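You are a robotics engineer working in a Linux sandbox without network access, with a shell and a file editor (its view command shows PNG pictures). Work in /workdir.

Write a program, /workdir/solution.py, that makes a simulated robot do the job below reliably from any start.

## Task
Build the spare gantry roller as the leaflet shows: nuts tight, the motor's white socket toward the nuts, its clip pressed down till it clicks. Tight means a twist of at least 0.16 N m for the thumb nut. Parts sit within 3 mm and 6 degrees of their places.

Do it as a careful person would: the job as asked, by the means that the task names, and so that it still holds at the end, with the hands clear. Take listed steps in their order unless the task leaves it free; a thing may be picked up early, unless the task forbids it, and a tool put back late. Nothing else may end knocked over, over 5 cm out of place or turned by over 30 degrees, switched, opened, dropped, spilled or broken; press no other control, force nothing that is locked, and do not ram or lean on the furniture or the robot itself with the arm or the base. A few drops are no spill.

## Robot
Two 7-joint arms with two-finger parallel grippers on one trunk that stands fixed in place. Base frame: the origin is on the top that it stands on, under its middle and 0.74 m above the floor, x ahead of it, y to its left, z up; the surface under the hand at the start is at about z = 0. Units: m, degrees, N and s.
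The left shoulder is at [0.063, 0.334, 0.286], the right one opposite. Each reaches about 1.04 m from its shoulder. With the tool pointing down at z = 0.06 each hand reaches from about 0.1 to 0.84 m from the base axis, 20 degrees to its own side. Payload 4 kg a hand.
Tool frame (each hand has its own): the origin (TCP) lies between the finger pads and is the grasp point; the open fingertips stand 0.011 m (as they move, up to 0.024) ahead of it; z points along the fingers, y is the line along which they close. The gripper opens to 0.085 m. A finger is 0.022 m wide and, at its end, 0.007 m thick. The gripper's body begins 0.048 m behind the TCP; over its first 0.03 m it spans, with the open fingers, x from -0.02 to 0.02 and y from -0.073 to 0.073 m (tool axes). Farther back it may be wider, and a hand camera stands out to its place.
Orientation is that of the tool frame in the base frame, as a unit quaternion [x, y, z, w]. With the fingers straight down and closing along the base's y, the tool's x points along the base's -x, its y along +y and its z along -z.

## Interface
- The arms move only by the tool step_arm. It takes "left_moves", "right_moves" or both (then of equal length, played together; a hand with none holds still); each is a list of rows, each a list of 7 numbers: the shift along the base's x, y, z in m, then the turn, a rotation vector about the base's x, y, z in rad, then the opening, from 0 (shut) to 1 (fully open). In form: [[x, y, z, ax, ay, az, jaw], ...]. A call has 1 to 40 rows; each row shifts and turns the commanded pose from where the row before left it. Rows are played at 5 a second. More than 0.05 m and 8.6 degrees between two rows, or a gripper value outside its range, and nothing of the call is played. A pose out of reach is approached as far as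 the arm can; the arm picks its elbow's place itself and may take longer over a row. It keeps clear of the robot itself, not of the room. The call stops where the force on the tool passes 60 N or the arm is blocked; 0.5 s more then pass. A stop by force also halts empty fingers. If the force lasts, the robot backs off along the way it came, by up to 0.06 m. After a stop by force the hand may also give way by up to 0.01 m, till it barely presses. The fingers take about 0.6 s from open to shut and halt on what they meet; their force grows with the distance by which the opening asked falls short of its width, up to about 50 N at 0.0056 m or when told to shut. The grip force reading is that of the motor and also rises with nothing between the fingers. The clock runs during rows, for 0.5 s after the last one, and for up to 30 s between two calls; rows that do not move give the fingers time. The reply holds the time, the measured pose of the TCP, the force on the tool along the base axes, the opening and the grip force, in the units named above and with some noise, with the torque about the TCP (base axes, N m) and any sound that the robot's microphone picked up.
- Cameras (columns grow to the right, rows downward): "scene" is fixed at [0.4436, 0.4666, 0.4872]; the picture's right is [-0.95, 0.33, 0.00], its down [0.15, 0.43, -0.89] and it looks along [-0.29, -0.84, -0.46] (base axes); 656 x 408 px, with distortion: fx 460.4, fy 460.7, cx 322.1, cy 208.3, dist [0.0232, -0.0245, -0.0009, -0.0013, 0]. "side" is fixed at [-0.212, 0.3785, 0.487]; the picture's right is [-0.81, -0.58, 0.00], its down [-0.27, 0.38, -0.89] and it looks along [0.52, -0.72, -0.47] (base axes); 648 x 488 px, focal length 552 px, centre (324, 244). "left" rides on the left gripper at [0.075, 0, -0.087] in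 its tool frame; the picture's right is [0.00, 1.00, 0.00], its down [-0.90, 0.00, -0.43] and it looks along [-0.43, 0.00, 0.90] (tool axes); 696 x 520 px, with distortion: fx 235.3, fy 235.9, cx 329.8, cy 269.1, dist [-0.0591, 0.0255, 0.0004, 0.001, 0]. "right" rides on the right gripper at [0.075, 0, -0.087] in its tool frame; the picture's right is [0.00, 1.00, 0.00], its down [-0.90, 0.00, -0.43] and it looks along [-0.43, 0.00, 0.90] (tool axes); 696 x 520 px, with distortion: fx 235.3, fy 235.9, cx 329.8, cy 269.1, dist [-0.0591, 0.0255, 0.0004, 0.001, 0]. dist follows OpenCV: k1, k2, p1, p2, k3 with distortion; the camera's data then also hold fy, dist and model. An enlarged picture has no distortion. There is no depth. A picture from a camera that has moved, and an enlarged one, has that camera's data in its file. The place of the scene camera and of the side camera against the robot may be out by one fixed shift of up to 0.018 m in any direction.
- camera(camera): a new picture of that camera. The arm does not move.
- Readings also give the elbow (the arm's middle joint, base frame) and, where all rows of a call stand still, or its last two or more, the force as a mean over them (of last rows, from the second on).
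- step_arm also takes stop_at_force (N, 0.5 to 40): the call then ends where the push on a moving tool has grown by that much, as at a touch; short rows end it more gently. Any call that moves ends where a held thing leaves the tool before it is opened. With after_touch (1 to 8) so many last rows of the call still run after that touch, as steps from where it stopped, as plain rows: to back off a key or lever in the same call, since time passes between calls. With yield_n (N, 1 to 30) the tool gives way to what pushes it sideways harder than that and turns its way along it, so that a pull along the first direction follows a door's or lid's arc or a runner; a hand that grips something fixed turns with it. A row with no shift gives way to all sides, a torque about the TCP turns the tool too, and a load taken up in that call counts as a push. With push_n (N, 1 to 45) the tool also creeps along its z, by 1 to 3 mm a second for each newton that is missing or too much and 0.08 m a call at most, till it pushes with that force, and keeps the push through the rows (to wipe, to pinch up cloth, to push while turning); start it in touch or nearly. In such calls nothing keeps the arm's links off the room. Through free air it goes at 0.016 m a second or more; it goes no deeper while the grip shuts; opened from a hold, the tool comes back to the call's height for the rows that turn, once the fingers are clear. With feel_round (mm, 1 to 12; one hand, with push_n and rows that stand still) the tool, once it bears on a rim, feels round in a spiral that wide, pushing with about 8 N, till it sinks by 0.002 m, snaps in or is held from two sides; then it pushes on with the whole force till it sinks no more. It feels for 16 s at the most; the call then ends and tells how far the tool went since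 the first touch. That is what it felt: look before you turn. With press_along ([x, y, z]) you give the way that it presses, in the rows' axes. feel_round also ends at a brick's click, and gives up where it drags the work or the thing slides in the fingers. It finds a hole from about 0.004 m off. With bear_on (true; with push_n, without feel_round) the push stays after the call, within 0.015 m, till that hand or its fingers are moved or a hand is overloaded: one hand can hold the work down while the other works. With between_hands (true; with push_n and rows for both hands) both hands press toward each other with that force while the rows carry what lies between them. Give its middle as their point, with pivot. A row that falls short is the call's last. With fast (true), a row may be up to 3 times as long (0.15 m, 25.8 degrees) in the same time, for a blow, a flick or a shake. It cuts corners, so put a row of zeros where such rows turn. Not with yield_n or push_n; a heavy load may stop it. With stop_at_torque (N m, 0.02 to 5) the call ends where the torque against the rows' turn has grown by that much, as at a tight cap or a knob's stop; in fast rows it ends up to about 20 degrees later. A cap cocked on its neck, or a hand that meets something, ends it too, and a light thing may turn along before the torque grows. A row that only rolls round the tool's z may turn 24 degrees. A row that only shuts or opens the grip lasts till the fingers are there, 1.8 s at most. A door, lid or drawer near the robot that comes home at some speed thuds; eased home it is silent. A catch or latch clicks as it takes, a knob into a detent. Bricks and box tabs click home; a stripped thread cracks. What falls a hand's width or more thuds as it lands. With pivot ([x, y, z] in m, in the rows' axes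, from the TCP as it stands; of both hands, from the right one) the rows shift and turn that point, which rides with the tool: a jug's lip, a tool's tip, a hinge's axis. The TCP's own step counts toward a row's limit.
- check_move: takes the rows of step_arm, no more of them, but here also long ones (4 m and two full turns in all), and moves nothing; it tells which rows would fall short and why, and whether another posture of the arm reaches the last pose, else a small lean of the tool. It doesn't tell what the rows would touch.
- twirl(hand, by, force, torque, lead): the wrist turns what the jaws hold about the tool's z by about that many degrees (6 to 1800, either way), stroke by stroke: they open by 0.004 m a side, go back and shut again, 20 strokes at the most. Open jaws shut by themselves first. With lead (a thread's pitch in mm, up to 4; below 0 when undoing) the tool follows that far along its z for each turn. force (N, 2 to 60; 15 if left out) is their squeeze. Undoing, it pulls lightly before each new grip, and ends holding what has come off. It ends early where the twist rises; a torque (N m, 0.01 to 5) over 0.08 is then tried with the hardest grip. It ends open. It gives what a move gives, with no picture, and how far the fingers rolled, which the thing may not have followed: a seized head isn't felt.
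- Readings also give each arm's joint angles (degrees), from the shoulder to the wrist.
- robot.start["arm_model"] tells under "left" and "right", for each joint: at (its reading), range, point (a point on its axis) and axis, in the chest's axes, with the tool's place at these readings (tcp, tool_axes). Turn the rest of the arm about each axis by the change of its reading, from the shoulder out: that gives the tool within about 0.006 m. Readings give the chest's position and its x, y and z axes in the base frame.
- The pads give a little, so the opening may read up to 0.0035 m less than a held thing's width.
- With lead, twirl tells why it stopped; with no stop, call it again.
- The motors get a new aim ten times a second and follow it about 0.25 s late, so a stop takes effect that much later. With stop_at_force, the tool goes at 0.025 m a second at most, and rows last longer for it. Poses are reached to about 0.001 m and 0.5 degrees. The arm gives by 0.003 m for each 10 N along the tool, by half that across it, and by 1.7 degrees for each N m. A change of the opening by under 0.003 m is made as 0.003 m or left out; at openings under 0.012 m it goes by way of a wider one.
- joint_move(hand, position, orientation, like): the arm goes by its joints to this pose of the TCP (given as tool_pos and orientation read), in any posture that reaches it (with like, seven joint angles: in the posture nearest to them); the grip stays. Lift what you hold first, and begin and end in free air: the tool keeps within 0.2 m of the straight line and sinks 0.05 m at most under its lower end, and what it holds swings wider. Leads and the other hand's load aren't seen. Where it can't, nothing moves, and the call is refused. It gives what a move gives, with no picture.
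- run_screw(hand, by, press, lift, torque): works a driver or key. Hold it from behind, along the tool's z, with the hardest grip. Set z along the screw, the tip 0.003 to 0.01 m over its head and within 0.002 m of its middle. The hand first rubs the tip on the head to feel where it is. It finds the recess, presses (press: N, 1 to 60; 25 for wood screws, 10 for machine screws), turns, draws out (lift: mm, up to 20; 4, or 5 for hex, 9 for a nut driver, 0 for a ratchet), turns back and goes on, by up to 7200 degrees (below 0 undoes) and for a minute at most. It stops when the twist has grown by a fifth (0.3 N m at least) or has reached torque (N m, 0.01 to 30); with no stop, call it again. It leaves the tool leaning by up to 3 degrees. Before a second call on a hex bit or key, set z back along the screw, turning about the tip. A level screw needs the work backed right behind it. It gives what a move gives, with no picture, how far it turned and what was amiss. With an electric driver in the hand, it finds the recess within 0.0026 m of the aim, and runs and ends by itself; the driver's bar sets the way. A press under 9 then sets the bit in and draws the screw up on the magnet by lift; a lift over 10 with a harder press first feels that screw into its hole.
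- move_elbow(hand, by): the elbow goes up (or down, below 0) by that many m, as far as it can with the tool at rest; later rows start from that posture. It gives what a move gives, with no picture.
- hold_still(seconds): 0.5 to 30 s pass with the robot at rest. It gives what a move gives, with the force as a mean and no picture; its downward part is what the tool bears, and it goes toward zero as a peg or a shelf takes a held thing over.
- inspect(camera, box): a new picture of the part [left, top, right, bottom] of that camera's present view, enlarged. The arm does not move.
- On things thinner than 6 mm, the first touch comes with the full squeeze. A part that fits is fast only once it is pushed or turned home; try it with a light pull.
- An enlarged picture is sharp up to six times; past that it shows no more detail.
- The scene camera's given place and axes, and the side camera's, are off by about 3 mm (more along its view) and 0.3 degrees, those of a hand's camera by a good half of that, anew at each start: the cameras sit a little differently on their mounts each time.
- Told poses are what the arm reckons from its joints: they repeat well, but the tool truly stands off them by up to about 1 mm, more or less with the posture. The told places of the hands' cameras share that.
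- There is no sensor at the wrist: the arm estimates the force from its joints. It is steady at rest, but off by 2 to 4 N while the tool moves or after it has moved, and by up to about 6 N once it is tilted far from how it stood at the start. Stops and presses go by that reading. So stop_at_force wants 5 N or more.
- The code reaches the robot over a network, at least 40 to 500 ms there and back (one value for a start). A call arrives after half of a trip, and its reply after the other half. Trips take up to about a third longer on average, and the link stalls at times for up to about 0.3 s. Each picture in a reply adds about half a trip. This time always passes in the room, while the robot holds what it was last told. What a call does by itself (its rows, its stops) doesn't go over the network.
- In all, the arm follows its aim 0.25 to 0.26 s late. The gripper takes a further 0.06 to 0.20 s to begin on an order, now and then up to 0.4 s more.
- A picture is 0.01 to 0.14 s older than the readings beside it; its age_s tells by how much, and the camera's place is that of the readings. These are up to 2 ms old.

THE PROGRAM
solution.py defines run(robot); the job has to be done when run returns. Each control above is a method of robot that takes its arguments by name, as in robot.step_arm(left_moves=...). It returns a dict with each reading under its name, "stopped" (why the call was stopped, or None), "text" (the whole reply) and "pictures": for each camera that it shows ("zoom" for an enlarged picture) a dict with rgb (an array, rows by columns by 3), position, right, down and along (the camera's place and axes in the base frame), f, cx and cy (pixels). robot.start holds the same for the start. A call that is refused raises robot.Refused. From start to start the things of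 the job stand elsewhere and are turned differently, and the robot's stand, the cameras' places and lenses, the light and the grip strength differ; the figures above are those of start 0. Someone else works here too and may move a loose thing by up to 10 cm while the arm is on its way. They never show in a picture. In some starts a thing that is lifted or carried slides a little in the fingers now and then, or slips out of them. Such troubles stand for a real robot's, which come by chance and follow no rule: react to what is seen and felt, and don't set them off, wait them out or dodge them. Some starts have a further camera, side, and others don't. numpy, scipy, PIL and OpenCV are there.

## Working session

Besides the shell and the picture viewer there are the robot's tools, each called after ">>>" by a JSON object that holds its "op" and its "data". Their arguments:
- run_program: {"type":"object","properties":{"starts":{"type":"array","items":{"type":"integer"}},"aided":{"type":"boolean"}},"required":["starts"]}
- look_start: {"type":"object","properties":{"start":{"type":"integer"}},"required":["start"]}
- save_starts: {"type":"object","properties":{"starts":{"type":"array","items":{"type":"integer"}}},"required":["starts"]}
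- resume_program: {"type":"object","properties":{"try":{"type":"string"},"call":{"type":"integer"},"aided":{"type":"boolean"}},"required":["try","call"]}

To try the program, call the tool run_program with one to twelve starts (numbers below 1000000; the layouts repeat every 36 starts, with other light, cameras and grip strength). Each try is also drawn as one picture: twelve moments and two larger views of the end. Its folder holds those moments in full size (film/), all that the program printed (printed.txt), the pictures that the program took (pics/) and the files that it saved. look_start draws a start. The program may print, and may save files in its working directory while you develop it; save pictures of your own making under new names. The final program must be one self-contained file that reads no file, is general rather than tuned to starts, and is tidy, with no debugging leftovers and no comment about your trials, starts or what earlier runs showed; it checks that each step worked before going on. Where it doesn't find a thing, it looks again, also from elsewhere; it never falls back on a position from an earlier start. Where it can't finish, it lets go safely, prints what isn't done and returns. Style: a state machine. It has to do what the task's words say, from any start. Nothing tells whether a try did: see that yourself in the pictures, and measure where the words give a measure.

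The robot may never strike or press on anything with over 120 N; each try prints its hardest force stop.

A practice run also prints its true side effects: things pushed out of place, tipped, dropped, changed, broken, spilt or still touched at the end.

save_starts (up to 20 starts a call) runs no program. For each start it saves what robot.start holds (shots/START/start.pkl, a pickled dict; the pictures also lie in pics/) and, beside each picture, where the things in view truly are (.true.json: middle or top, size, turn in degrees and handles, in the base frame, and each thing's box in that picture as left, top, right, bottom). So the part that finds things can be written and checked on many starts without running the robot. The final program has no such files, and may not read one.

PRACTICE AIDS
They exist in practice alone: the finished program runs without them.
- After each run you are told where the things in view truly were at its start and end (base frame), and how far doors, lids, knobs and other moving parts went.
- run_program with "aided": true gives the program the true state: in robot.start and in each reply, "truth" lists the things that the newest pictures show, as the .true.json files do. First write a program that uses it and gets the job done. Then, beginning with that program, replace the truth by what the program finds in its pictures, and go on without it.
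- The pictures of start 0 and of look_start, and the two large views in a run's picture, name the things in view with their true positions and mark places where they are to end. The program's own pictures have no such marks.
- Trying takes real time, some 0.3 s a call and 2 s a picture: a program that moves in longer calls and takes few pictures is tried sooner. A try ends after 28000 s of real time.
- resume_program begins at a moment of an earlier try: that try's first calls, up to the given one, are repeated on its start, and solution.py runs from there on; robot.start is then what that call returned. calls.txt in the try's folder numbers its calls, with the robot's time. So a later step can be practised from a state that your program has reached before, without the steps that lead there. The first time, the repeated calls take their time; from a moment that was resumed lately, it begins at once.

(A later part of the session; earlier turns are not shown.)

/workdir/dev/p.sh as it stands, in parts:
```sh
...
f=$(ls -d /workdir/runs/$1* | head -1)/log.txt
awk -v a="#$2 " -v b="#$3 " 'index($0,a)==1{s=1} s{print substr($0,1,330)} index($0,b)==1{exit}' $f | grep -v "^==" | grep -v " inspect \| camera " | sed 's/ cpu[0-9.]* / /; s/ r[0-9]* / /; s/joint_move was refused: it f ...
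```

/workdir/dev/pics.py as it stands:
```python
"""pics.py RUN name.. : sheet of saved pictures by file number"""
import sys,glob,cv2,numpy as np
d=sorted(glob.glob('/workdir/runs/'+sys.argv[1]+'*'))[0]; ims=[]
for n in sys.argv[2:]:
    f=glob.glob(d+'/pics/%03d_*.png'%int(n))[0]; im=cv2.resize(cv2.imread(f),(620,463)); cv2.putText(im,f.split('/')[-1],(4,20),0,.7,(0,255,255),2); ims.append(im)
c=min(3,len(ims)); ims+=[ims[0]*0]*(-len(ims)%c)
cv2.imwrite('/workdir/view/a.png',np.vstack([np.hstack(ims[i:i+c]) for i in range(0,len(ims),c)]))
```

```bash
cd /workdir && sed -n 1,400p src/b_shapes.py | sed -n 100,275p
```

```text
SEAT_X, PLATE_TOP, CLIP_TOP = 47.25, 58.1, 52.3


def draw_board(shape):
    """Origin on the bench between the two side bolts, x toward the motor's end."""
    shape.block(rounded(rectangle(-81.7, 86.3, -85, 85), [12.2] * 4), 0, 12, top=0.7, bottom=0.2)
    shape.paint(WOOD, [(x, y, 12) for x in (-65, -35, 0, 35, 70) for y in (-73, 73)], (0, 0, 1))
    shape.paint(WOOD, [(x, y, 12) for x in (-65, 72) for y in (-47, 47)], (0, 0, 1))
    return shape


def draw_base(shape):
    """The black plate with the bolts and pins, which lies on the board with a little play."""
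    corners = [(73.87, -28.14), (73.87, 28.14), (-2.64, 62.34), (-79.08, 0), (-2.64, -62.34)]
    shape.block(rounded(corners, [6.8, 6.8, 18.06, 17.5, 18.06]), 11.6, 14.9, top=0)
    for x, y in BOLTS:
        shape.solids.append(prism(circle(4, x, y, 8), 15, BOLT_TIP))
        shape.loop(circle(3, x, y), BOLT_TIP, UP)
        shape.barrel(4, 48, 63, x, y)
    for x, y in PINS:
        shape.solids += [prism(circle(5, x, y, 8), 15, 30), prism(circle(2.4, x, y, 8), 30, PIN_TIP)]
        shape.barrel(2.4, 42, 48, x, y)
    shape.paint(DARK, [(x, y, 15) for x in (-25, 0, 45, 62) for y in (-20, 0, 20)], (0, 0, 1))
    return shape


def draw_leaflet():
    """Origin in the middle of the lower edge; only the foot's edges and colours are drawn."""
    leaflet = Shape("leaflet", 5)
    slope = np.array([0.5, 0, 0.866])
    ends = np.array([(0, 210, 1), (0, -210, 1)])
    leaflet.line(*ends, (0, 0, 1))
    for end in ends:
        leaflet.line(end, end + 50 * slope, (0, 0, 1))
    leaflet.solids.append(Solid(np.vstack([ends, ends + 318 * slope, ends + (190, 0, 0)]) * MM))
    leaflet.paint(GREY, [(7, y, 12) for y in np.linspace(-200, 200, 15)], (0, 0, 1))
    leaflet.paint(TABLE, [(-10, y, 0) for y in np.linspace(-200, 200, 11)], (0, 0, 1))
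    leaflet.paint(TABLE, [(x, y, 0) for x in (0, 5) for y in (-222, 222)], (0, 0, 1))
    return leaflet


def draw_both_ends(shape, half_height, rims, patches):
    """Rims as (radius, depth, face, other face, crease) and patches as (colour, radius)."""
    for side in (1, -1):
        for radius, depth, face, other, crease in rims:
            shape.loop(circle(radius), side * (half_height - depth),
                       (face[0], side * face[1]), (other[0], side * other[1]), crease)
        for colour, radius in patches:
            shape.paint(colour, raised(circle(radius, count=10), side * half_height), (0, 0, side))


BEVEL, COUNTERSINK = (0.7, 0.7), (-0.7, 0.7)


def draw_spacer():
    spacer = Shape("spacer", 1.2)
    spacer.solids.append(prism(circle(8, count=12), -5, 5))
    draw_both_ends(spacer, 5, [(8.01, 0.73, BEVEL, OUT, 0.4), (7.3, 0, UP, BEVEL, 0.3),
                               (4.83, 0, UP, COUNTERSINK, 0.4), (4.1, 0.73, COUNTERSINK, IN, 0.8)], [(GREY, 6.2)])
    spacer.barrel(8, -3.5, 3.5)
    for face in raised(circle(1, count=8), 0):
        spacer.paint(GREY, [8 * face], face)
    return spacer


def draw_idler():
    idler = Shape("idler", 1.2)
    idler.solids += [prism(circle(radius, count=12), z0, z1) for radius, z0, z1 in ((9, 4, 6), (6.5, -6, 6), (9, -6, -4))]
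    draw_both_ends(idler, 6, [(9.02, 0, UP, OUT, 0.7), (9.02, 1.2, DOWN, OUT, 0.4), (4.68, 0, UP, UP, 0.6),
                              (4.07, 0, UP, UP, 0.6), (2.5, 0, UP, IN, 1.5)], [(GREY, 7), (GREY, 3.4)])
    return idler


def draw_wheel():
    wheel = Shape("wheel", 2)
    wheel.solids += [prism(circle(radius, count=16), z0, z1)
                     for radius, z0, z1 in ((17, 4.5, 7), (13, -7, 7), (17, -7, -4.5))]
    draw_both_ends(wheel, 7, [(17, 0.81, BEVEL, OUT, 0.3), (16.35, 0, UP, BEVEL, 0.2), (10.5, 0, UP, UP, 1),
                              (9.25, 0.64, UP, UP, 1), (5.97, 0.47, UP, UP, 0.7)], [(ORANGE, 13), (ORANGE, 15), (DARK, 7.5)])
    for face in raised(circle(1, count=8), 0):
        wheel.paint(ORANGE, [14 * face], face)
    return wheel


def draw_nut():
    """The knob with its ten lobes is at +z, the narrow boss at -z."""
    nut = Shape("nut", 1.2)
    nut.solids += [prism(circle(14, count=16), -1.5, 8), prism(circle(9, count=12), -9, -1.5)]
    lobes = circle(13.82 - 0.68 * np.cos(np.arange(120) * np.pi / 6), count=120)
    nut.loop(lobes, 7.5, UP, OUT, 0.1)
    nut.loop(lobes, -1.5, DOWN, OUT, 0.1)
    nut.loop(circle(9), -9, DOWN, OUT, 0.2)
    draw_both_ends(nut, 9, [(6.93, 0, UP, UP, 1), (4.43, 0, UP, COUNTERSINK, 0.7), (3.72, 0.8, COUNTERSINK, IN, 0.3)],
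                   [(ORANGE, 5.7)])
    nut.paint(BLUE, raised(circle(10, count=12), 9), (0, 0, 1))
    nut.paint(BLUE, raised(circle(11.5, count=12), -2), (0, 0, -1))
    for face in raised(circle(1, count=8), 0):
        nut.paint(BLUE, [13.8 * face + (0, 0, 3)], face)
    return nut


def draw_plate():
    """Origin on the top face, between the side holes; axes as on the jig."""
    plate = Shape("plate", 3)
    corners = [(73.45, -27.8), (73.45, 27.8), (-2.7, 61.76), (-78.4, 0), (-2.7, -61.76)]
    plate.block(rounded(corners, [6.7, 6.7, 17.05, 16.8, 17.05]), -8.2, 0, top=0.4, bottom=0.4)
    for x, y in BOLTS:
        plate.loop(circle(4.48, x, y), 0, UP, UP, 1.5)
    plate.loop(circle(11.6, SEAT_X, 0), 0, UP, UP, 0.7)
    plate.loop(rounded(rectangle(SEAT_X - 24.6, SEAT_X + 24.6, -28.55, 28.55), [3] * 4), 9, UP, OUT, 0.6)
    for side in (1, -1):
        near, far = sorted(SEAT_X + side * np.array([21.45, 24.6]))
        plate.solids.append(box(near, far, -28.5, 28.5, -2, 9))
        plate.solids.append(box(SEAT_X - 24.6, SEAT_X + 24.6, *sorted((side * 25.2, side * 28.5)), -2, 9))
        plate.line((SEAT_X + side * 21.45, -20, 9), (SEAT_X + side * 21.45, 20, 9), (0, 0, 1), crease=0.6)
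        plate.line((SEAT_X - 9, side * 25.2, 9), (SEAT_X + 9, side * 25.2, 9), (0, 0, 1), crease=0.6)
    plate.solids.append(box(-27, 14.5, -4, 4, -2, 14))
    plate.paint(GREY, [(x, side * y, 0) for side in (1, -1) for x, y in
                       ((-62, 2), (-42, 14), (-25, 28), (-20, 14), (0, 16), (-10, 44), (0, 30), (13, 44), (30, 38))], (0, 0, 1))
    return plate


def draw_motor():
    """Origin in the middle of the front face, z toward the back, the socket on the -x side."""
    motor = Shape("motor", 2.5)
    motor.block(octagon(21, 3.9), 0, 8.3, top=None, bottom=0.1, uprights=0)
    motor.block(octagon(20.85, 6.2), 8.3, 39, top=None, bottom=None, uprights=0)
    motor.block(octagon(21, 3.9), 39, 47.3, top=0.1, bottom=None, uprights=0)
    motor.solids += [prism(circle(7.9, count=10), -28, 0), box(-26.5, -20, -8, 8, 36.2, 44.8)]
    motor.barrel(7.9, -24, -11)
    for x, y in itertools.product((15.5, -15.5), repeat=2):
        motor.loop(circle(2.9, x, y), 47.8, UP)
    motor.loop(rectangle(5.5, 18.1, -11.6, 11.6), 47.9, UP)
    for y in (-8, 8):
        motor.line((-26.5, y, 37), (-26.5, y, 44), (-1, 0, 0), (0, np.sign(y), 0), 0.4)
        motor.line((-26, y, 44.8), (-21.5, y, 44.8), (0, 0, 1), (0, np.sign(y), 0), 0.4)
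    for z, face in ((36.2, -1), (44.8, 1)):
        motor.line((-26.5, -7, z), (-26.5, 7, z), (-1, 0, 0), (0, 0, face), 0.4)
    motor.paint(GREY, [(-24, y, 44.8) for y in (-5, 0, 5)] + [(16, y, 48) for y in (-9, 0, 9)], (0, 0, 1))
    motor.paint(DARK, [(x, y, 48) for x in (-15, -7, 0) for y in (-9, 9)], (0, 0, 1))
    motor.paint(GREY, [(-26.5, y, z) for y in (-7, 0, 7) for z in (36.9, 44.1)], (-1, 0, 0))
    for face, across in zip(raised(circle(1, count=4), 0), raised(np.roll(circle(1, count=4), 1, 0), 0)):
        motor.paint(DARK, [21 * face + k * across + (0, 0, z) for k in (-12, 12) for z in (5, 24, 43)], face)
        motor.paint(GREY, [7 * face + (0, 0, -14)], face)
    for y in (-8, 8):
        motor.paint(GREY, [(-24, y, z) for z in (38, 40.5, 43)], (0, np.sign(y), 0))
    return motor


def draw_clip():
    """Origin between the tips of the legs, z toward the bridge, y from leg to leg."""
    clip = Shape("clip", 2)
    outer, inner, top, under, half = 24.65, 21.72, CLIP_TOP, 48.7, 9.82
    clip.solids += [box(-half, half, inner, outer, 0, top), box(-half, half, -outer, -inner, 0, top),
                    box(-half, half, -outer, outer, under, top)]
    for x, side in itertools.product((1, -1), repeat=2):
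        flank = (x, 0, 0)
        clip.line((x * half, side * outer, 3), (x * half, side * outer, top - 3), flank, (0, side, 0), 0.4)
        clip.line((x * half, side * inner, 3), (x * half, side * inner, under - 3), flank, (0, -side, 0), 0.4)
        clip.line((x * half, side, top), (x * half, side * (outer - 3), top), flank, (0, 0, 1), 0.4)
        clip.line((x * half, 0, under), (x * half, side * 19, under), flank, (0, 0, -1), 0.4)
        clip.paint(BLUE, [(x * half, side * 23.2, z) for z in (6, 18, 30, 42)] + [(x * half, side * 10, 50.2)], flank)
        clip.paint(BLUE, [(x * 5, side * outer, z) for z in (10, 40)], (0, side, 0))
        clip.paint(BLUE, [(x * 5, side * inner, z) for z in (10, 30)], (0, -side, 0))
        clip.paint(BLUE, [(x * 5, side * y, top) for y in (6, 18)], (0, 0, 1))
        bevel = (0, side * 0.7, 0.7)
        clip.line((x, side * outer, top - 2.2), (x * 9, side * outer, top - 2.2), (0, side, 0), bevel, 0.3)
        clip.line((x, side * (outer - 2.2), top), (x * 9, side * (outer - 2.2), top), (0, 0, 1), bevel, 0.6)
        clip.line((x, side * 23.2, 0), (x * 9, side * 23.2, 0), (0, side, 0.1), (0, -side, 0.1))
    return clip


BOARD, BASE = draw_board(Shape("board", 4)), draw_base(Shape("base", 3))
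JIG, LEAFLET = draw_base(draw_board(Shape("jig", 4))), draw_leaflet()
SPACER, IDLER, WHEEL, NUT = draw_spacer(), draw_idler(), draw_wheel(), draw_nut()
PLATE, MOTOR, CLIP = draw_plate(), draw_motor(), draw_clip()
```

```bash
cd /workdir && ls runs/028_start14/pics/*.png | sed 's/.*\///' | awk -F_ '$1>=440 && $1<=500' | tr '\n' ' '; grep -n "" runs/028_start14/calls.txt 2>/dev/null | sed -n 440,480p | cut -c1-120
```

```text
442_zoom.png 447_zoom.png 453_zoom.png 460_zoom.png 461_zoom.png 476_zoom.png 479_zoom.png 482_zoom.png 484_right.png 485_zoom.png 487_right.png 488_zoom.png 489_zoom.png 491_right.png 492_zoom.png 493_zoom.png 494_zoom.png 496_right.png 497_zoom.png 498_zoom.png 499_zoom.png 
```

```bash
cd /workdir && python dev/pics.py 028_start14 453 460 461 476 479 482
```

```text
(no output)
```

View /workdir/view/a.png

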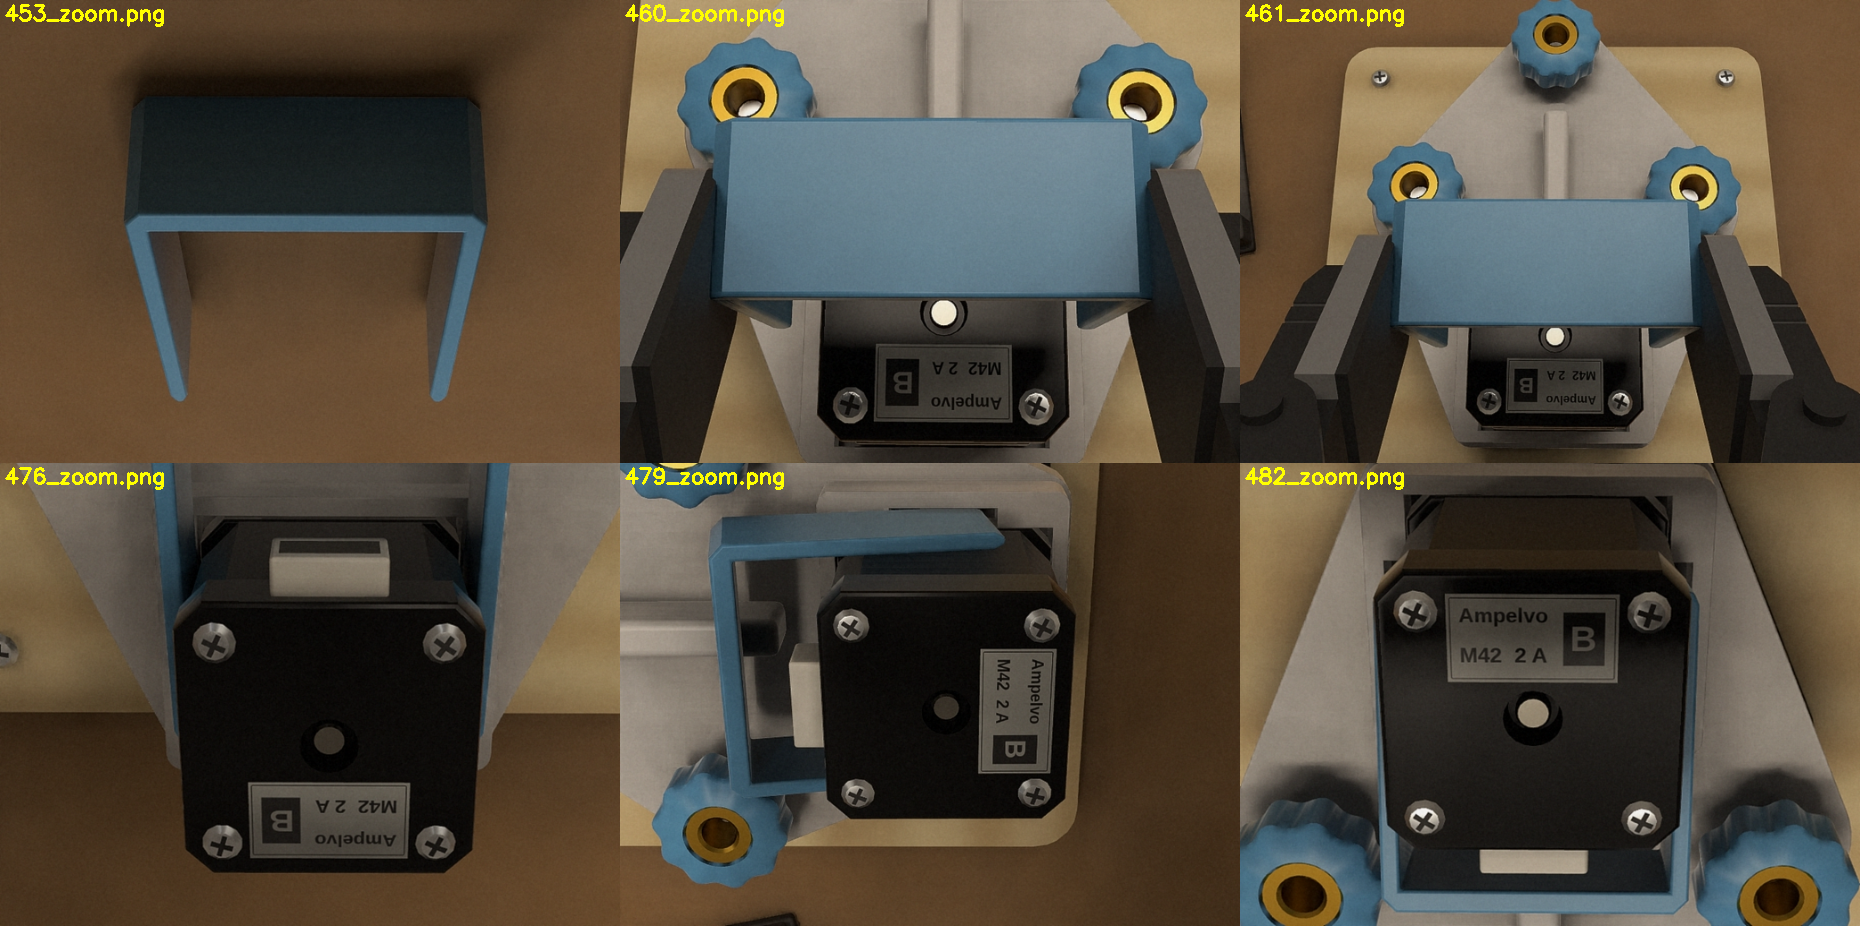

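```bash
cd /workdir && for r in runs/02[2-8]*; do echo "--- $r"; awk '/^plan clip/{s=1} s' $r/log.txt | grep -v "^==" | grep -E "^held|^seat|^inserted|feel_round|push_n|on_seat|^plan" | sed 's/ cpu[0-9.]* / /; s/ r[0-9]* / /; s/  */ /g; s/q\[[^]]*\]//' | cut -c1-190 | head -16; done 2>/dev/null | grep -v "ASIDE" | head -120
```

```text
--- runs/022_start7
--- runs/023_start2
held clip [-0.5 0.1 -0.4 -0.1 0.2 0. ] sup0.85 col1.00 seen0.94
inserted [ 0.2 -0.1 0.2 0.1 0.1 -0.2] entry 5.0
plan clip [161.1, -90.5, 9.8, -25.6, 90.0] right pitch -45 cost 29.3 pick 3.5 place 7.3 [ 22. 45. -16. 107. -15. 68. 154.] [ 54. 56. -61. 91. 87. 95. 46.] 
held clip [-0.1 -0.1 0.3 0.1 -1.5 -0.1] sup0.74 col1.00 seen1.00
seat [ 0.1 1.2 -1.2 0.1 0.3 -0.4] sup0.63 seen0.40
inserted [ 0.6 -0.1 1.7 0. -0.3 -0.1] entry 48.0
#332 t819.4 step_arm right {'push_n': 15} 8rows d[0. 0. 0.] jaw0.0 -> [328.3 171.4 134.4] F[-0.4, -3.5, 15.1] gap0.0 gf43 
#333 t821.7 step_arm right {'push_n': 25} 8rows d[0. 0. 0.] jaw0.0 -> [328.3 172. 133.9] F[-0.4, -3.9, 24.8] gap0.0 gf43 
#334 t824.0 step_arm right {'push_n': 35} 8rows d[0. 0. 0.] jaw0.0 -> [328.3 171.6 133.4] F[-2.9, -8.0, 34.6] gap0.0 gf43  | heard: snap
on_seat clip True [ 1.5 1.5 -0.3 -0.2 -0.3 -0.4] [0.8 1. 0.78]
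--- runs/024_start7
held clip [-0.1 0.2 1.1 0.1 -1.1 0.2] sup0.83 col1.00 seen0.93
inserted [ 1.3 -0. 1.6 0.1 0.1 -0.2] entry 5.0
plan clip [259.1, -349.9, 9.9, 106.1, 90.0] left pitch -45 cost 34.3 pick 6.4 place 4.7 [ 90. 47. 1. 98. 90. 29. -125.] [ 83. 27. -2. 120. 66. 52. 44.] 
held clip [1.1 0. 0.5 0.2 1. 0. ] sup0.85 col1.00 seen0.94
seat [-1.2 0.5 -0.1 0.3 0.6 -0.5] sup0.72 seen0.44
inserted [ 0.4 -0.5 0.6 0.1 -0.2 0. ] entry 48.0
#341 t775.7 step_arm left {'push_n': 15} 8rows d[0. 0. 0.] jaw0.0 -> [327.7 -30.8 134.2] F[-1.5, 3.1, 15.8] gap0.0 gf24 
#342 t778.0 step_arm left {'push_n': 25} 8rows d[0. 0. 0.] jaw0.0 -> [327.2 -30.8 133.2] F[-3.2, 5.1, 25.1] gap0.0 gf24  | heard: snap
on_seat clip True [ 0.8 -2.3 1.4 -0.5 0.8 -0.5] [0.86 0.82 0.85]
--- runs/025_start36
--- runs/026_start19
held clip [-0. 0.2 0.6 0.4 -0.5 0.1] sup0.81 col1.00 seen0.93
inserted [-0.1 -0.4 0.7 0.2 0. -0.2] entry 5.0
plan clip [170.4, -0.2, 9.6, 135.0, 90.0] right pitch 45 cost 30.8 pick 0.1 place 8.7 [ 26. 37. 3. 129. -58. 53. -16.] [ 39. 44. 51. 104. -20. 94. -155.] 
plan clip [151.8, -9.2, 10.7, -5.8, 90.3] right pitch 45 cost 30.3 pick 0.1 place 8.2 [ 28. 38. 3. 126. -53. 55. -17.] [-17. 41. -36. 102. 8. 88. 156.] 
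held clip [-0. 0.1 0.5 0.2 -0. 0. ] sup0.73 col1.00 seen0.89
seat [ 0.4 0.5 -0.6 0.4 0.7 -0.8] sup0.72 seen0.40
inserted [-0.4 -0.3 2.2 0.2 0. 0.3] entry 48.0
#510 t1158.0 step_arm right {'push_n': 15} 8rows d[0. 0. 0.] jaw0.0 -> [ 279.1 -280.6 134.4] F[-2.6, -1.1, 14.3] gap0.0 gf35 
#511 t1160.2 step_arm right {'push_n': 25} 8rows d[0. 0. 0.] jaw0.0 -> [ 279.3 -280.3 134.2] F[-3.9, -1.5, 24.3] gap0.0 gf35 
#512 t1162.4 step_arm right {'push_n': 35} 8rows d[0. 0. 0.] jaw0.0 -> [ 278.9 -280.5 133.2] F[-6.3, -2.5, 32.5] gap0.0 gf35  | heard: snap
on_seat clip True [ 1.6 -0.4 -0.1 -0.2 -0.2 -0.3] [0.83 1. 0.83]
--- runs/027_start26
held clip [ 0.3 0. 0.2 -0. -0.5 0. ] sup0.81 col0.95 seen1.00
inserted [0.2 0.5 0.8 0.1 0.1 0.2] entry 5.0
plan clip [340.4, 149.7, 9.9, 151.1, 90.0] right pitch -45 cost 27.6 pick 0.1 place 5.4 [ 87. 46. -2. 100. 63. 55. -136.] [ 83. 22. -1. 131. 71. 48. 38.] 
held clip [-1.5 0. 3. -0.1 -3.1 -0.1] sup0.78 col0.98 seen1.00
seat [-0.8 -0.8 -0.9 0.1 0.6 -0.7] sup0.63 seen0.40
inserted [ 0.1 -0.1 1.5 -0. -0.2 -0.2] entry 48.0
#334 t688.5 step_arm right {'push_n': 15} 8rows d[0. 0. 0.] jaw0.0 -> [328.9 -31.2 134.1] F[-0.5, -2.8, 16.3] gap0.0 gf27 
#335 t690.7 step_arm right {'push_n': 25} 8rows d[0. 0. 0.] jaw0.0 -> [328.9 -31.2 132.9] F[-1.2, -4.8, 25.5] gap0.0 gf27  | heard: snap
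on_seat clip True [ 0.3 -0.1 2.3 -0.5 0.6 -0.7] [0.89 1. 0.86]
--- runs/027_start6
held clip [ 0.1 0.1 -0.7 0.5 0.9 0.3] sup0.88 col0.74 seen0.57
inserted [ 0.2 0.4 0.1 0.2 -0.1 0.1] entry 5.0
plan clip [360.9, 249.7, 10.6, 87.4, 90.0] right pitch -45 cost 28.8 pick 2.0 place 5.4 [ 15. 55. -49. 108. 134. 5. -80.] [ 83. 22. -1. 131. 70. 49. 38.] 
plan clip [361.2, 250.7, 10.3, 93.8, 89.7] right pitch -45 cost 17.3 pick 0.0 place 4.8 [ 32. 27. -19. 101. 131. -27. -97.] [ 31. 49. -0. 73. -21. 98. -26.] 
plan clip [361.2, 250.7, 10.3, 93.8, 89.7] right pitch -45 cost 32.4 pick 0.0 place 19.8 [ 58. 22. 13. 93. 127. -27. -136.] [ 31. 49. -0. 73. -21. 98. -26.] 
held clip [-5.5 0.1 4.6 0. -5.3 -0. ] sup0.83 col1.00 seen0.95
inserted [-0.2 -0.1 -0.3 0. 0. -0.2] entry 5.0
plan clip [340.9, 289.8, 10.7, -168.7, 90.0] right pitch -45 cost 24.4 pick 0.1 place 4.8 [ 84. 43. 8. 109. 117. 21. -147.] [ 31. 49. -0. 73. -21. 98. -26.] 
held clip [-1.1 0. 1.4 0.1 -1.1 0. ] sup0.80 col0.72 seen0.95
seat [ 0.8 -0.1 -0.8 -0.1 0.4 -0.7] sup0.69 seen0.60
inserted [-0.3 0.1 1.3 -0. 0.6 0.1] entry 48.0
--- runs/028_start14
held clip [-0.5 -0.1 0.7 -0.1 -0.3 -0. ] sup0.81 col0.87 seen0.93
inserted [ 0.7 -0.6 0. -0.1 -0. -0.2] entry 5.0
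plan clip [310.0, -219.8, 9.9, 135.0, 90.0] right pitch 45 cost 41.2 pick 0.1 place 13.3 [-10. 44. 1. 106. -25. 72. -17.] [ 38. 47. -0. 77. -26. 94. 149.] 
held clip [ 3.5 -0.1 9.4 -1.1 8.2 0. ] sup0.79 col1.00 seen0.94
seat [ 0.4 2. -1.5 0.1 0.7 -0.4] sup0.65 seen0.44
#410 t1058.5 step_arm right {'push_n': 8, 'feel_round': 3, 'press_along': [0, 0, -1]} 3rows d[0. 0. 0.] jaw0.0 -> [294.5 19.2 120.6] F[3.7, -0.4, 8.3] gap49.6 gf41  | the right tool went sin
inserted [ 0.4 -2.2 4.8 0.6 -0.6 -0.2] entry 48.0
#416 t1073.4 step_arm right {'push_n': 15} 8rows d[0. 0. 0.] jaw0.0 -> [279.1 21.1 128.6] F[-1.3, -2.5, 15.0] gap0.0 gf32 
#417 t1075.8 step_arm right {'push_n': 25} 8rows d[0. 0. 0.] jaw0.0 -> [279.3 21.6 128.5] F[-2.5, -4.9, 23.8] gap0.0 gf32 
#418 t1078.3 step_arm right {'push_n': 35} 8rows d[0. 0. 0.] jaw0.0 -> [279.6 22.1 128.5] F[-4.2, -8.0, 36.8] gap0.0 gf32 
#419 t1080.7 step_arm right {'push_n': 45} 8rows d[0. 0. 0.] jaw0.0 -> [279.6 22.4 128.5] F[-3.7, -9.5, 44.4] gap0.0 gf32 
on_seat clip False [ 1.5 -0.6 -0.3 0.1 0. -9.1] [0.18 0.12 0.78]
on_seat clip False [-0.7 -0.5 -2. 0.1 -0.3 5.4] [0.17 0. 0.82]
on_seat clip False [-1.1 -0.3 -1.1 0.1 0.1 6.8] [0.17 0.07 0.71]
--- runs/028_start17
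--- runs/028_start24
held clip [-0.3 -0.1 1. 0.1 -0.3 0.2] sup0.67 col1.00 seen1.00
inserted [ 0.3 -0.2 0.4 -0.1 0.1 -0.1] entry 5.0
plan clip [349.5, -199.8, 9.9, -45.0, 90.0] right pitch -45 cost 36.0 pick 1.0 place 5.7 [ 95. 40. 31. 128. 34. 40. -144.] [ 69. 41. -36. 102. 70. 78. 41.] 
held clip [-0.1 0.1 0.4 0.2 0.8 0.1] sup0.79 col1.00 seen0.94
seat [ 0.9 -0.1 -0.6 0. -0.1 -0.3] sup0.61 seen0.40
inserted [ 0.6 0.2 0.9 -0.3 0. -0.1] entry 48.0
#430 t1138.8 step_arm right {'push_n': 15} 8rows d[0. 0. 0.] jaw0.0 -> [279. 120.8 135. ] F[-2.5, -3.1, 15.2] gap0.0 gf26 
#431 t1141.3 step_arm right {'push_n': 25} 8rows d[0. 0. 0.] jaw0.0 -> [278.8 120.9 133.8] F[-4.2, -6.5, 24.1] gap0.0 gf27  | heard: snap
on_seat clip True [ 2. 0.6 -0.1 0.1 0.6 -0.6] [0.76 1. 0.78]
--- runs/028_start25
held clip [-0.1 -0.1 0.9 -0.4 -1. 0.3] sup0.83 col0.95 seen0.93
inserted [0.2 0.2 1.2 0.3 0.4 0.1] entry 5.0
plan clip [440.7, -9.8, 9.8, 106.1, 90.0] right pitch -45 cost 25.1 pick 0.1 place 4.8 [ 69. 52. -1. 85. 43. 72. -139.] [11. 41. -0. 90. -8. 93. -8.] 
held clip [ 0.4 -0.1 1.5 -0.1 -0.7 -0. ] sup0.82 col0.81 seen0.95
seat [ 0.6 -0.3 -0.5 -0.1 0.3 -0.6] sup0.69 seen0.51
inserted [-0.3 -0.2 1.7 0.1 0.1 -0.1] entry 48.0
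#444 t1157.3 step_arm right {'push_n': 15} 8rows d[0. 0. 0.] jaw0.0 -> [ 329.5 -230. 134.7] F[-4.5, -1.1, 13.2] gap0.0 gf29 
#445 t1159.7 step_arm right {'push_n': 25} 8rows d[0. 0. 0.] jaw0.0 -> [ 329.5 -229.7 133.2] F[-7.5, -1.4, 25.0] gap0.0 gf29  | heard: snap
on_seat clip True [ 1.1 -0.3 -0.1 -0. 0.5 0.3] [0.74 1. 0.79]
--- runs/028_start31
--- runs/028_start32
--- runs/028_start33
--- runs/028_start5
plan clip [98.0, -259.1, 11.5, -148.3, 89.7] right pitch -45 cost 28.0 pick 1.0 place 4.7 [ 81. 41. 36. 126. -17. 66. -156.] [ 31. 49. -0. 73. -21. 98. -26.] 
held clip [-0.4 -0.1 4.8 -0.2 -1.9 0.2] sup0.82 col0.84 seen0.95
seat [ 0.5 0.5 0.2 -0.1 0.7 -1.1] sup0.71 seen0.52
inserted [-0.1 0.2 1.5 -0.1 0.4 0.2] entry 48.0
#399 t1088.6 step_arm right {'push_n': 15} 8rows d[0. 0. 0.] jaw0.0 -> [328.6 -30.3 134.2] F[-2.2, -0.8, 14.4] gap0.0 gf46 
#400 t1091.2 step_arm right {'push_n': 25} 8rows d[0. 0. 0.] jaw0.0 -> [329.1 -29.6 133.9] F[-3.9, -2.6, 24.4] gap0.0 gf46 
#401 t1093.9 step_arm right {'push_n': 35} 8rows d[0. 0. 0.] jaw0.0 -> [328.6 -29.5 132.9] F[-5.2, -3.7, 33.6] gap0.0 gf46  | heard: snap
on_seat clip True [ 0.4 0.5 -0.1 -0.2 1.4 -0.4] [0.86 0.79 0.86]
```

```bash
cd /workdir && for r in runs/02[2-8]*; do echo "--- $r"; grep -v "^==" $r/log.txt | awk '/left the tool|slid/{print "  SLIP", $1, $5, $6, substr($0, index($0,"->"), 28); s=1} /^plan/{p=$0} s&&/^parts/{print "     seek done at", n} /^#/{n=$1} s&&/^locate/{print "     ", substr($0,1,110); s=0} /^TROUBLE/{print "     ", substr($0,1,90)}' | head -30; done 2>/dev/null
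```

```text
--- runs/022_start7
      TROUBLE in choose : no way to take a motor
      TROUBLE in choose : no way to take a motor
      TROUBLE in choose : no way to take a motor
      TROUBLE in choose : no way to take a motor
      TROUBLE in choose : no way to take a motor
      TROUBLE in choose : no way to take a motor
      TROUBLE in seek : a motor is not to be seen
      TROUBLE in choose : no way to take a motor
      TROUBLE in seek : a motor is not to be seen
      TROUBLE in choose : no way to take a motor
      TROUBLE in seek : a motor is not to be seen
      TROUBLE in choose : no way to take a motor
      TROUBLE in approach : the motor is not where it was
--- runs/023_start2
      TROUBLE in approach : no clear route for the right arm
      TROUBLE in approach : no clear route for the right arm
      TROUBLE in approach : no clear route for the right arm
      TROUBLE in approach : no clear route for the right arm
      TROUBLE in approach : no clear route for the right arm
      TROUBLE in approach : no clear route for the right arm
      TROUBLE in approach : no clear route for the right arm
      TROUBLE in approach : no clear route for the right arm
      TROUBLE in approach : no clear route for the right arm
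--- runs/024_start7
--- runs/025_start36
      TROUBLE in pick : the fingers did not get the idler
      TROUBLE in approach : no arm can get there
      TROUBLE in approach : no arm can get there
      TROUBLE in approach : no arm can get there
      TROUBLE in approach : no arm can get there
      TROUBLE in approach : no arm can get there
      TROUBLE in approach : no arm can get there
      TROUBLE in approach : no arm can get there
      TROUBLE in approach : no arm can get there
      TROUBLE in approach : no arm can get there
      TROUBLE in approach : no arm can get there
      TROUBLE in approach : no arm can get there
      TROUBLE in approach : no arm can get there
--- runs/026_start19
      TROUBLE in pick : the fingers did not get the idler
  SLIP #69 joint_move right -> [ 241.6 -186.4  113.3] F[
  SLIP TROUBLE the right TROUBLE in bring : the right
      TROUBLE in bring : the right arm was stopped: stopped (right hand): the held thing left th
     seek done at #91
      locate spacer [266.5, -61.5, 5.4, 0.3, 0.2] [ 1.   1.8  0.8 -0.2  0.1 -0. ] sup0.91 col0.83 seen1.00
      TROUBLE in choose : no way to take a spacer
      TROUBLE in approach : the spacer is not where it was
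  SLIP #246 joint_move left -> [144.6 -64.  127.4] F[1.3
  SLIP TROUBLE the left TROUBLE in bring : the left 
      TROUBLE in bring : the left arm was stopped: stopped (left hand): the held thing left the 
     seek done at #255
      locate spacer [369.5, -8.3, 4.9, -0.1, 0.3] [-0.3 -0.5  0.5 -0.2  0.1 -0. ] sup0.81 col1.00 seen1.00
  SLIP #261 step_arm left -> [370.2  -6.1  89.2] F[1.9
  SLIP TROUBLE the left TROUBLE in pick : the left a
      TROUBLE in pick : the left arm was stopped: stopped in row 7 (left hand): the held thing l
     seek done at #268
      locate spacer [344.3, 50.0, 7.3, -2.4, 89.8] [ 0.4  0.2 -0.6  0.   0.5  0.2] sup0.70 col0.63 seen1.00
  SLIP #485 step_arm right -> [207.2 -37.4 107.8] F[-0.
  SLIP TROUBLE the right TROUBLE in pick : the right 
      TROUBLE in pick : the right arm was stopped: stopped in row 8 (right hand): the held thing
     seek done at #490
      locate clip [152.1, -9.1, 10.4, 142.1, 89.6] [ 0.2  0.1 -0.3 -0.3 -0.7  0.1] sup0.88 col1.00 seen1.00
--- runs/027_start26
  SLIP #144 joint_move right -> [370. 115. 118.] F[-1.0, 
  SLIP TROUBLE the right TROUBLE in bring : the right
      TROUBLE in bring : the right arm was stopped: stopped (right hand): the held thing left th
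     seek done at #149
      locate spacer [372.7, 125.6, 5.3, 5.3, 0.0] [ 0.6 -0.1  0.8 -0.  -0.1 -0. ] sup0.90 col0.97 seen1.00
--- runs/027_start6
  SLIP #54 step_arm right -> [399.1 248.9  96.3] F[0.6
  SLIP TROUBLE the right TROUBLE in pick : the right 
      TROUBLE in pick : the right arm was stopped: stopped in row 6 (right hand): the held thing
     seek done at #66
      locate idler [399.2, 247.5, 6.3, 0.2, 0.8] [-0.3  0.5 -2.4  0.4  0.2 -0. ] sup0.84 col1.00 seen1.00
      TROUBLE in start_nut : the nut is not on the bolt's tip
      TROUBLE in bring : no clear route for the right arm
      TROUBLE in bring : the right arm was stopped: stopped (right hand): the arm was blocked (u
      TROUBLE in bring : no clear route for the right arm
      TROUBLE in bring : no clear route for the right arm
      TROUBLE in bring : no clear route for the right arm
      TROUBLE in bring : no clear route for the right arm
--- runs/028_start14
      TROUBLE in pick : the fingers did not get the idler
      TROUBLE in verify : the clip is not on its seat
      TROUBLE in seek : a clip is not to be seen
      TROUBLE in seek : a clip is not to be seen
      TROUBLE in seek : a clip is not to be seen
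      TROUBLE in seek : a clip is not to be seen
      TROUBLE in seek : a clip is not to be seen
      TROUBLE in seek : a clip is not to be seen
      TROUBLE in seek : a clip is not to be seen
      TROUBLE in seek : a clip is not to be seen
      TROUBLE in seek : a clip is not to be seen
      TROUBLE in seek : a clip is not to be seen
--- runs/028_start17
  SLIP #58 joint_move right -> [269.3 205.  112.7] F[1.1
  SLIP TROUBLE the right TROUBLE in bring : the right
      TROUBLE in bring : the right arm was stopped: stopped (right hand): the held thing left th
     seek done at #63
      locate spacer [306.9, 303.1, 5.0, 0.4, 0.1] [-0.8  0.2  0.7  0.   0.1  0. ] sup0.88 col1.00 seen1.00
      TROUBLE in choose : no way to take a spacer
      TROUBLE in choose : no way to take a spacer
      TROUBLE in choose : no way to take a spacer
      TROUBLE in choose : no way to take a spacer
      TROUBLE in choose : no way to take a spacer
      TROUBLE in choose : no way to take a spacer
      TROUBLE in choose : no way to take a spacer
      TROUBLE in seek : no clear route for the right arm
      TROUBLE in choose : no way to take a spacer
      TROUBLE in choose : no way to take a spacer
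      TROUBLE in seek : a spacer is not to be seen
      TROUBLE in seek : a spacer is not to be seen
      TROUBLE in choose : no way to take a spacer
--- runs/028_start24
--- runs/028_start25
--- runs/028_start31
  SLIP #183 step_arm right -> [ 224.1 -559.3  131.8] F[
  SLIP TROUBLE the right TROUBLE in pick : the right 
      TROUBLE in pick : the right arm was stopped: stopped in row 8 (right hand): the held thing
     seek done at #188
      locate plate [224.9, -565.0, 19.6, -152.2, 11.5] [ 0.1 -0.2 -0.7  0.1  0.  -0. ] sup0.80 col1.00 seen1.00
--- runs/028_start32
--- runs/028_start33
  SLIP #69 step_arm right -> [297.4 181.9 111.5] F[-0.
  SLIP TROUBLE the right TROUBLE in pick : the right 
      TROUBLE in pick : the right arm was stopped: stopped in row 8 (right hand): the held thing
     seek done at #78
      locate spacer [373.5, 71.5, 5.3, 0.2, 0.0] [-0.2  0.4  0.4  0.1  0.  -0. ] sup0.86 col1.00 seen1.00
      TROUBLE in choose : no way to take a spacer
      TROUBLE in choose : no way to take a spacer
      TROUBLE in choose : no way to take a spacer
      TROUBLE in choose : no way to take a spacer
      TROUBLE in choose : no way to take a spacer
--- runs/028_start5
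  SLIP #141 step_arm right -> [459.6 228.5 115. ] F[0.4
  SLIP TROUBLE the right TROUBLE in pick : the right 
      TROUBLE in pick : the right arm was stopped: stopped in row 7 (right hand): the held thing
     seek done at #147
      locate spacer [480.5, 196.8, 5.1, 0.4, 0.1] [-0.1  0.   0.6 -0.   0.2 -0. ] sup0.88 col1.00 seen1.00
```

```bash
cd /workdir && ls runs/028_start17 | head -20 | tr '\n' ' '; ls runs/028_start17/film | tr '\n' ' '; cat dev/cp.py dev/mc.py dev/w6.py dev/map.py dev/ed.py
```

```text
calls.txt cp_100_choose.z cp_107_aim.z cp_113_choose.z cp_119_aim.z cp_125_choose.z cp_133_aim.z cp_139_choose.z cp_147_aim.z cp_153_choose.z cp_160_aim.z cp_166_choose.z cp_166_recover.z cp_166_seek.z cp_179_choose.z cp_179_recover.z cp_179_seek.z cp_202_choose.z cp_202_recover.z cp_202_seek.z 00_0s.png 01_42s.png 02_72s.png 03_114s.png 04_146s.png 05_185s.png 06_237s.png 07_311s.png 08_393s.png 09_545s.png 10_675s.png 11_850s.png """loads a checkpoint offline"""
import sys,glob,types
sys.path.insert(0,'/workdir/dev')
from lib import *
import lib
def load(run,n,state=''):
    src=open('/workdir/dev/hooks.py').read()
    g=lib.__dict__
    exec(src[src.index('def _named'):src.index('def _save')].replace("and v.__module__ == Job.__module__","and v.__module__ == Job.__module__"),g)
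    import pickle,io,zlib
    named=g['_named']()
    robot=types.SimpleNamespace(start={},Refused=Exception)
    class U(pickle.Unpickler):
        def persistent_load(s,k): return {'robot':robot,'none':None,'dict':{}}[k[0]] if len(k)==1 else named[k]
    f=sorted(glob.glob(f'/workdir/runs/{run}*/cp_{n}_{state}*.z'))[0]
    job,state,n=U(io.BytesIO(zlib.decompress(open(f,'rb').read()))).load()
    return job
"""offline planning of whole jobs on true layouts with parts moved at random: python dev/mc.py SEED STARTS.."""
from lib import *
import os
class Fake:
    class Refused(Exception): pass
    def __init__(s,n): s.start=start(n); s.log=[]
    def joint_move(s,hand,position,orientation,like):
        s.log.append(hand[0]); return {'stopped':None,'text':'',hand+'_tool_pos':position,hand+'_orientation':orientation,hand+'_joint angles':like}
    def step_arm(s,**k):
        h=s.job.hands['right_moves' in k]; P=h.order; q=h.joints[None]; s.log.append('s')
        for row in k[h.name+'_moves']: P=nudged(P,np.array(row[:6])); q=h.arm.solve(q,P)[0]
        n=h.name; return {'stopped':None,'text':'',n+'_tool_pos':P[:3,3],n+'_orientation':Rotation.from_matrix(P[:3,:3]).as_quat(),n+'_joint angles':q[0],n+'_finger_gap':row[6]*FULL_GAP}
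    def hold_still(s,**k): return {'stopped':None,'text':''}
NAMES={'spacer':SPACER,'grooved wheel':WHEEL,'thumb nut':NUT,'belt idler':IDLER,'motor plate':PLATE,'stepper motor':MOTOR}
def setup(n,rng,move=0.15):
    f=Fake(n); j=f.job=Job(f); room=j.room; c=f'/tmp/room{n}.pkl'
    if not os.path.exists(c):
        j.orient(); pickle.dump((room.jig,[s.corners for s in room.furniture],[s.corners for s in room.walls]),open(c,'wb'))
    room.jig,a,b=pickle.load(open(c,'rb')); room.furniture=[Solid(x) for x in a]; room.walls=[Solid(x) for x in b]
    room.jig=shift(round(room.jig[0,3]/.05-.6)*.05+.03,round(room.jig[1,3]/.05+.6)*.05-.03)
    pts=[raised(grid((-.04,-.165),(.05,-.11),.004)[...,:2].reshape(-1,2),z) for z in (.002,.008,.014,.02)]+[raised(grid((-.05,-.39),(0.0,-.34),.004)[...,:2].reshape(-1,2),z) for z in (.002,.01,.02,.03,.036)]
    room.clutter=cKDTree(carry(room.jig,np.vstack(pts)))
    for t in things(n):
        sh=NAMES[t['name']]; rest=RESTS[sh][int(sh is MOTOR and (t['centre'][2]<.03 or rng.random()<.1))]
        room.parts.append(Part(sh,shift(*t['centre'][:2])@turn('z',t['yaw']+90 if sh is PLATE else t['yaw']-90 if sh is MOTOR and t['centre'][2]<.03 else rng.uniform(0,360))@rest))
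    def free(p): return room.gauge(p)(outline_balls(p.shape,p.pose)[None,:,:3],np.zeros(1))[0]>.006
    clip=Part(CLIP,np.eye(4)); room.parts.append(clip)
    real=pickle.load(open('/workdir/dev/clips.pkl','rb'))[n][2]
    clip.pose=shift(*real[:2,3])@turn('z',np.arctan2(real[1,2],real[0,2])/DEG-np.arctan2(RESTS[CLIP][0][1,2],RESTS[CLIP][0][0,2])/DEG)@RESTS[CLIP][0]
    while os.environ.get('RANDOM_CLIP'):
        clip.pose=room.jig@shift(rng.uniform(-.2,.22),rng.uniform(-.5,-.12))@turn('z',rng.uniform(0,360))@RESTS[CLIP][0]
        if free(clip) and room.gauge(clip)(clip.pose[None,None,:3,3],np.zeros(1))[0]>.025: break
    keep=np.ones(len(room.clutter.data),bool)
    for p in room.parts: keep&=distance_to(p.solids(),room.clutter.data,.04)>.025
    keep[0]=True
    room.clutter=cKDTree(room.clutter.data[keep])
    for p in room.parts:
        if rng.random()<move:
            old=p.pose
            for _ in range(20):
                p.pose=shift(*rng.uniform(-.07,.07,2))@old
                if free(p): break
            else: p.pose=old
    return j
def play(j):
    out=[]
    while j.todo and len(out)<40:
        t=time.time()
        try: j.choose()
        except Trouble as e:
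            g=j.room.ghosts[-1]; out.append('\nNOWAY %s %s\n'%(g.shape.name,xyy(g.pose))); g.pose=j.seat; g.seated=True; j.room.parts.append(g); j.todo.pop(0); j.last_seen=None; continue
        p=j.plan; j.planner.working=p.hand; p.hand.calibrated=True; n=len(j.link.robot.log)
        try:
            p.hand.set_gap(p.grip.opening)
            j.planner.travel(p.hand,p.pick,later=[p.place.joints]); p.hand.move((shift(z=0.015)@p.hand.order,.02))
            j.link.readings[p.hand.name+'_finger_gap']=p.grip.width; j.in_hand=inverse(p.grip.pose)
            j.bring()
            if p.part.shape is NUT and p.to_seat:
                a,b=j.nut_range(); out.append('rng%d'%(b-a)+'!!!'*(b-a<70))
            p.hand.move((shift(z=0.02)@p.hand.order,.02))
        except Trouble as e: out.append('\nTROUBLE %s %s %s\n'%(e,p.part.shape.name,xyy(p.part.pose))); p.part.tried.append(p.pick.tool); continue
        if p.cost>45 or not p.to_seat or time.time()-t>15: out.append('%s/%s/p%d/c%.0f%s/%.0fs'%(p.part.shape.name,p.hand.name[0],p.grip.pitch,p.cost,'' if p.to_seat else '/ASIDE',time.time()-t))
        p.part.pose=p.place.tool@inverse(p.grip.pose); p.part.tried.clear()
        if p.to_seat: j.todo.pop(0); p.part.seated=True
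    return ' '.join(out)
if __name__=='__main__':
    for n in map(int,sys.argv[2:]):
        j=setup(n,np.random.default_rng(int(sys.argv[1])*100+n)); t=time.time(); s=play(j); print(n,xyy(j.room.jig)[:2],s,'[%.0fs]'%(time.time()-t),flush=True)
from wclip import *
def explain(j,p):
    T=Tactics(j.planner,{h:0 for h in j.hands}); cl=j.room.gauge(p)
    print([ (s.corners.min(0).round(2),s.corners.max(0).round(2)) for s in j.room.walls])
    for g in GRIPS[p.shape]:
        for tw in twins(p.shape,p.pose):
            tool=tw@g.pose
            if lean_of(tool)>STEEPEST: continue
            balls = np.vstack([gripper(round(gap / MM))[1][::2] for gap in (g.opening, g.width)] + [WRIST_BALLS])
            hover=shift(z=.075)@tool
            s='p%d lean %.0f hc %.1f'%(g.pitch,lean_of(tool),j.planner.hand_cost(cl,tool,hover,balls))
            for h in j.hands:
                low,sw=h.arm.postures(tool)
                if not len(low): s+=' | %s none span %.0f'%(h.name,1e3*norm(tool[:3,3]-tool[:3,2]*h.arm.wrist-h.arm.shoulder)); continue
                high,reached=h.arm.solve(low,hover)
                slack=np.minimum(h.arm.slack(low),h.arm.slack(high))
                c,r=h.arm.balls(low,WRIST_BALLS[3:7])
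                fr=np.array([[cl(c[i:i+1,k:k+1],r[k:k+1])[0] for k in range(c.shape[1])] for i in range(len(c))])
                b=fr.min(1).argmax()
                s+=' | %s slack %.0f free %.0f ball %d %s'%(h.name,slack[b],fr[b].min()*1e3,fr[b].argmin(),reached[b])
            print(s)
if __name__=='__main__':
    j=clip_only(int(sys.argv[1]),int(sys.argv[2]),0,int(sys.argv[2])); explain(j,j.loose(CLIP)[0])
from lib import *
from scipy.spatial import ConvexHull
def draw(room,extra=(),out='/workdir/view/a.png'):
    im=np.full((900,1400,3),255,np.uint8)
    px=lambda p:np.c_[700-p[:,1]*900,780-p[:,0]*900].astype(np.int32)
    if room.clutter is not None:
        for p,z in zip(px(room.clutter.data),room.clutter.data[:,2]): cv2.circle(im,tuple(map(int,p)),1,(0,int(z*4000),255),-1)
    for col,S in (((0,0,0),room.small_things()),((200,0,0),room.tall_things()+room.walls),((0,160,0),extra)):
        for s in S: q=s.corners[:,:2]; cv2.polylines(im,[px(q[ConvexHull(q).vertices])],True,col,1)
    cv2.imwrite(out,im)
def sub(f,a,b,n=1):
    f='/workdir/'+f; s=open(f).read(); assert s.count(a)>=1,(f,a); assert n!=1 or s.count(a)==1,(f,a,s.count(a)); open(f,'w').write(s.replace(a,b))
def between(f,a,b,new):
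    f='/workdir/'+f; s=open(f).read(); assert s.count(a)==1,(f,a,s.count(a)); i=s.index(a); j=s.index(b,i+1) if b else len(s); open(f,'w').write(s[:i]+new+s[j:])
A,B,C,D,E,F,G,H,I=['src/'+n+'.py' for n in 'a_geometry b_shapes c_vision d_arms e_planning f_bench g_grips h_lookout i_job'.split()]
```

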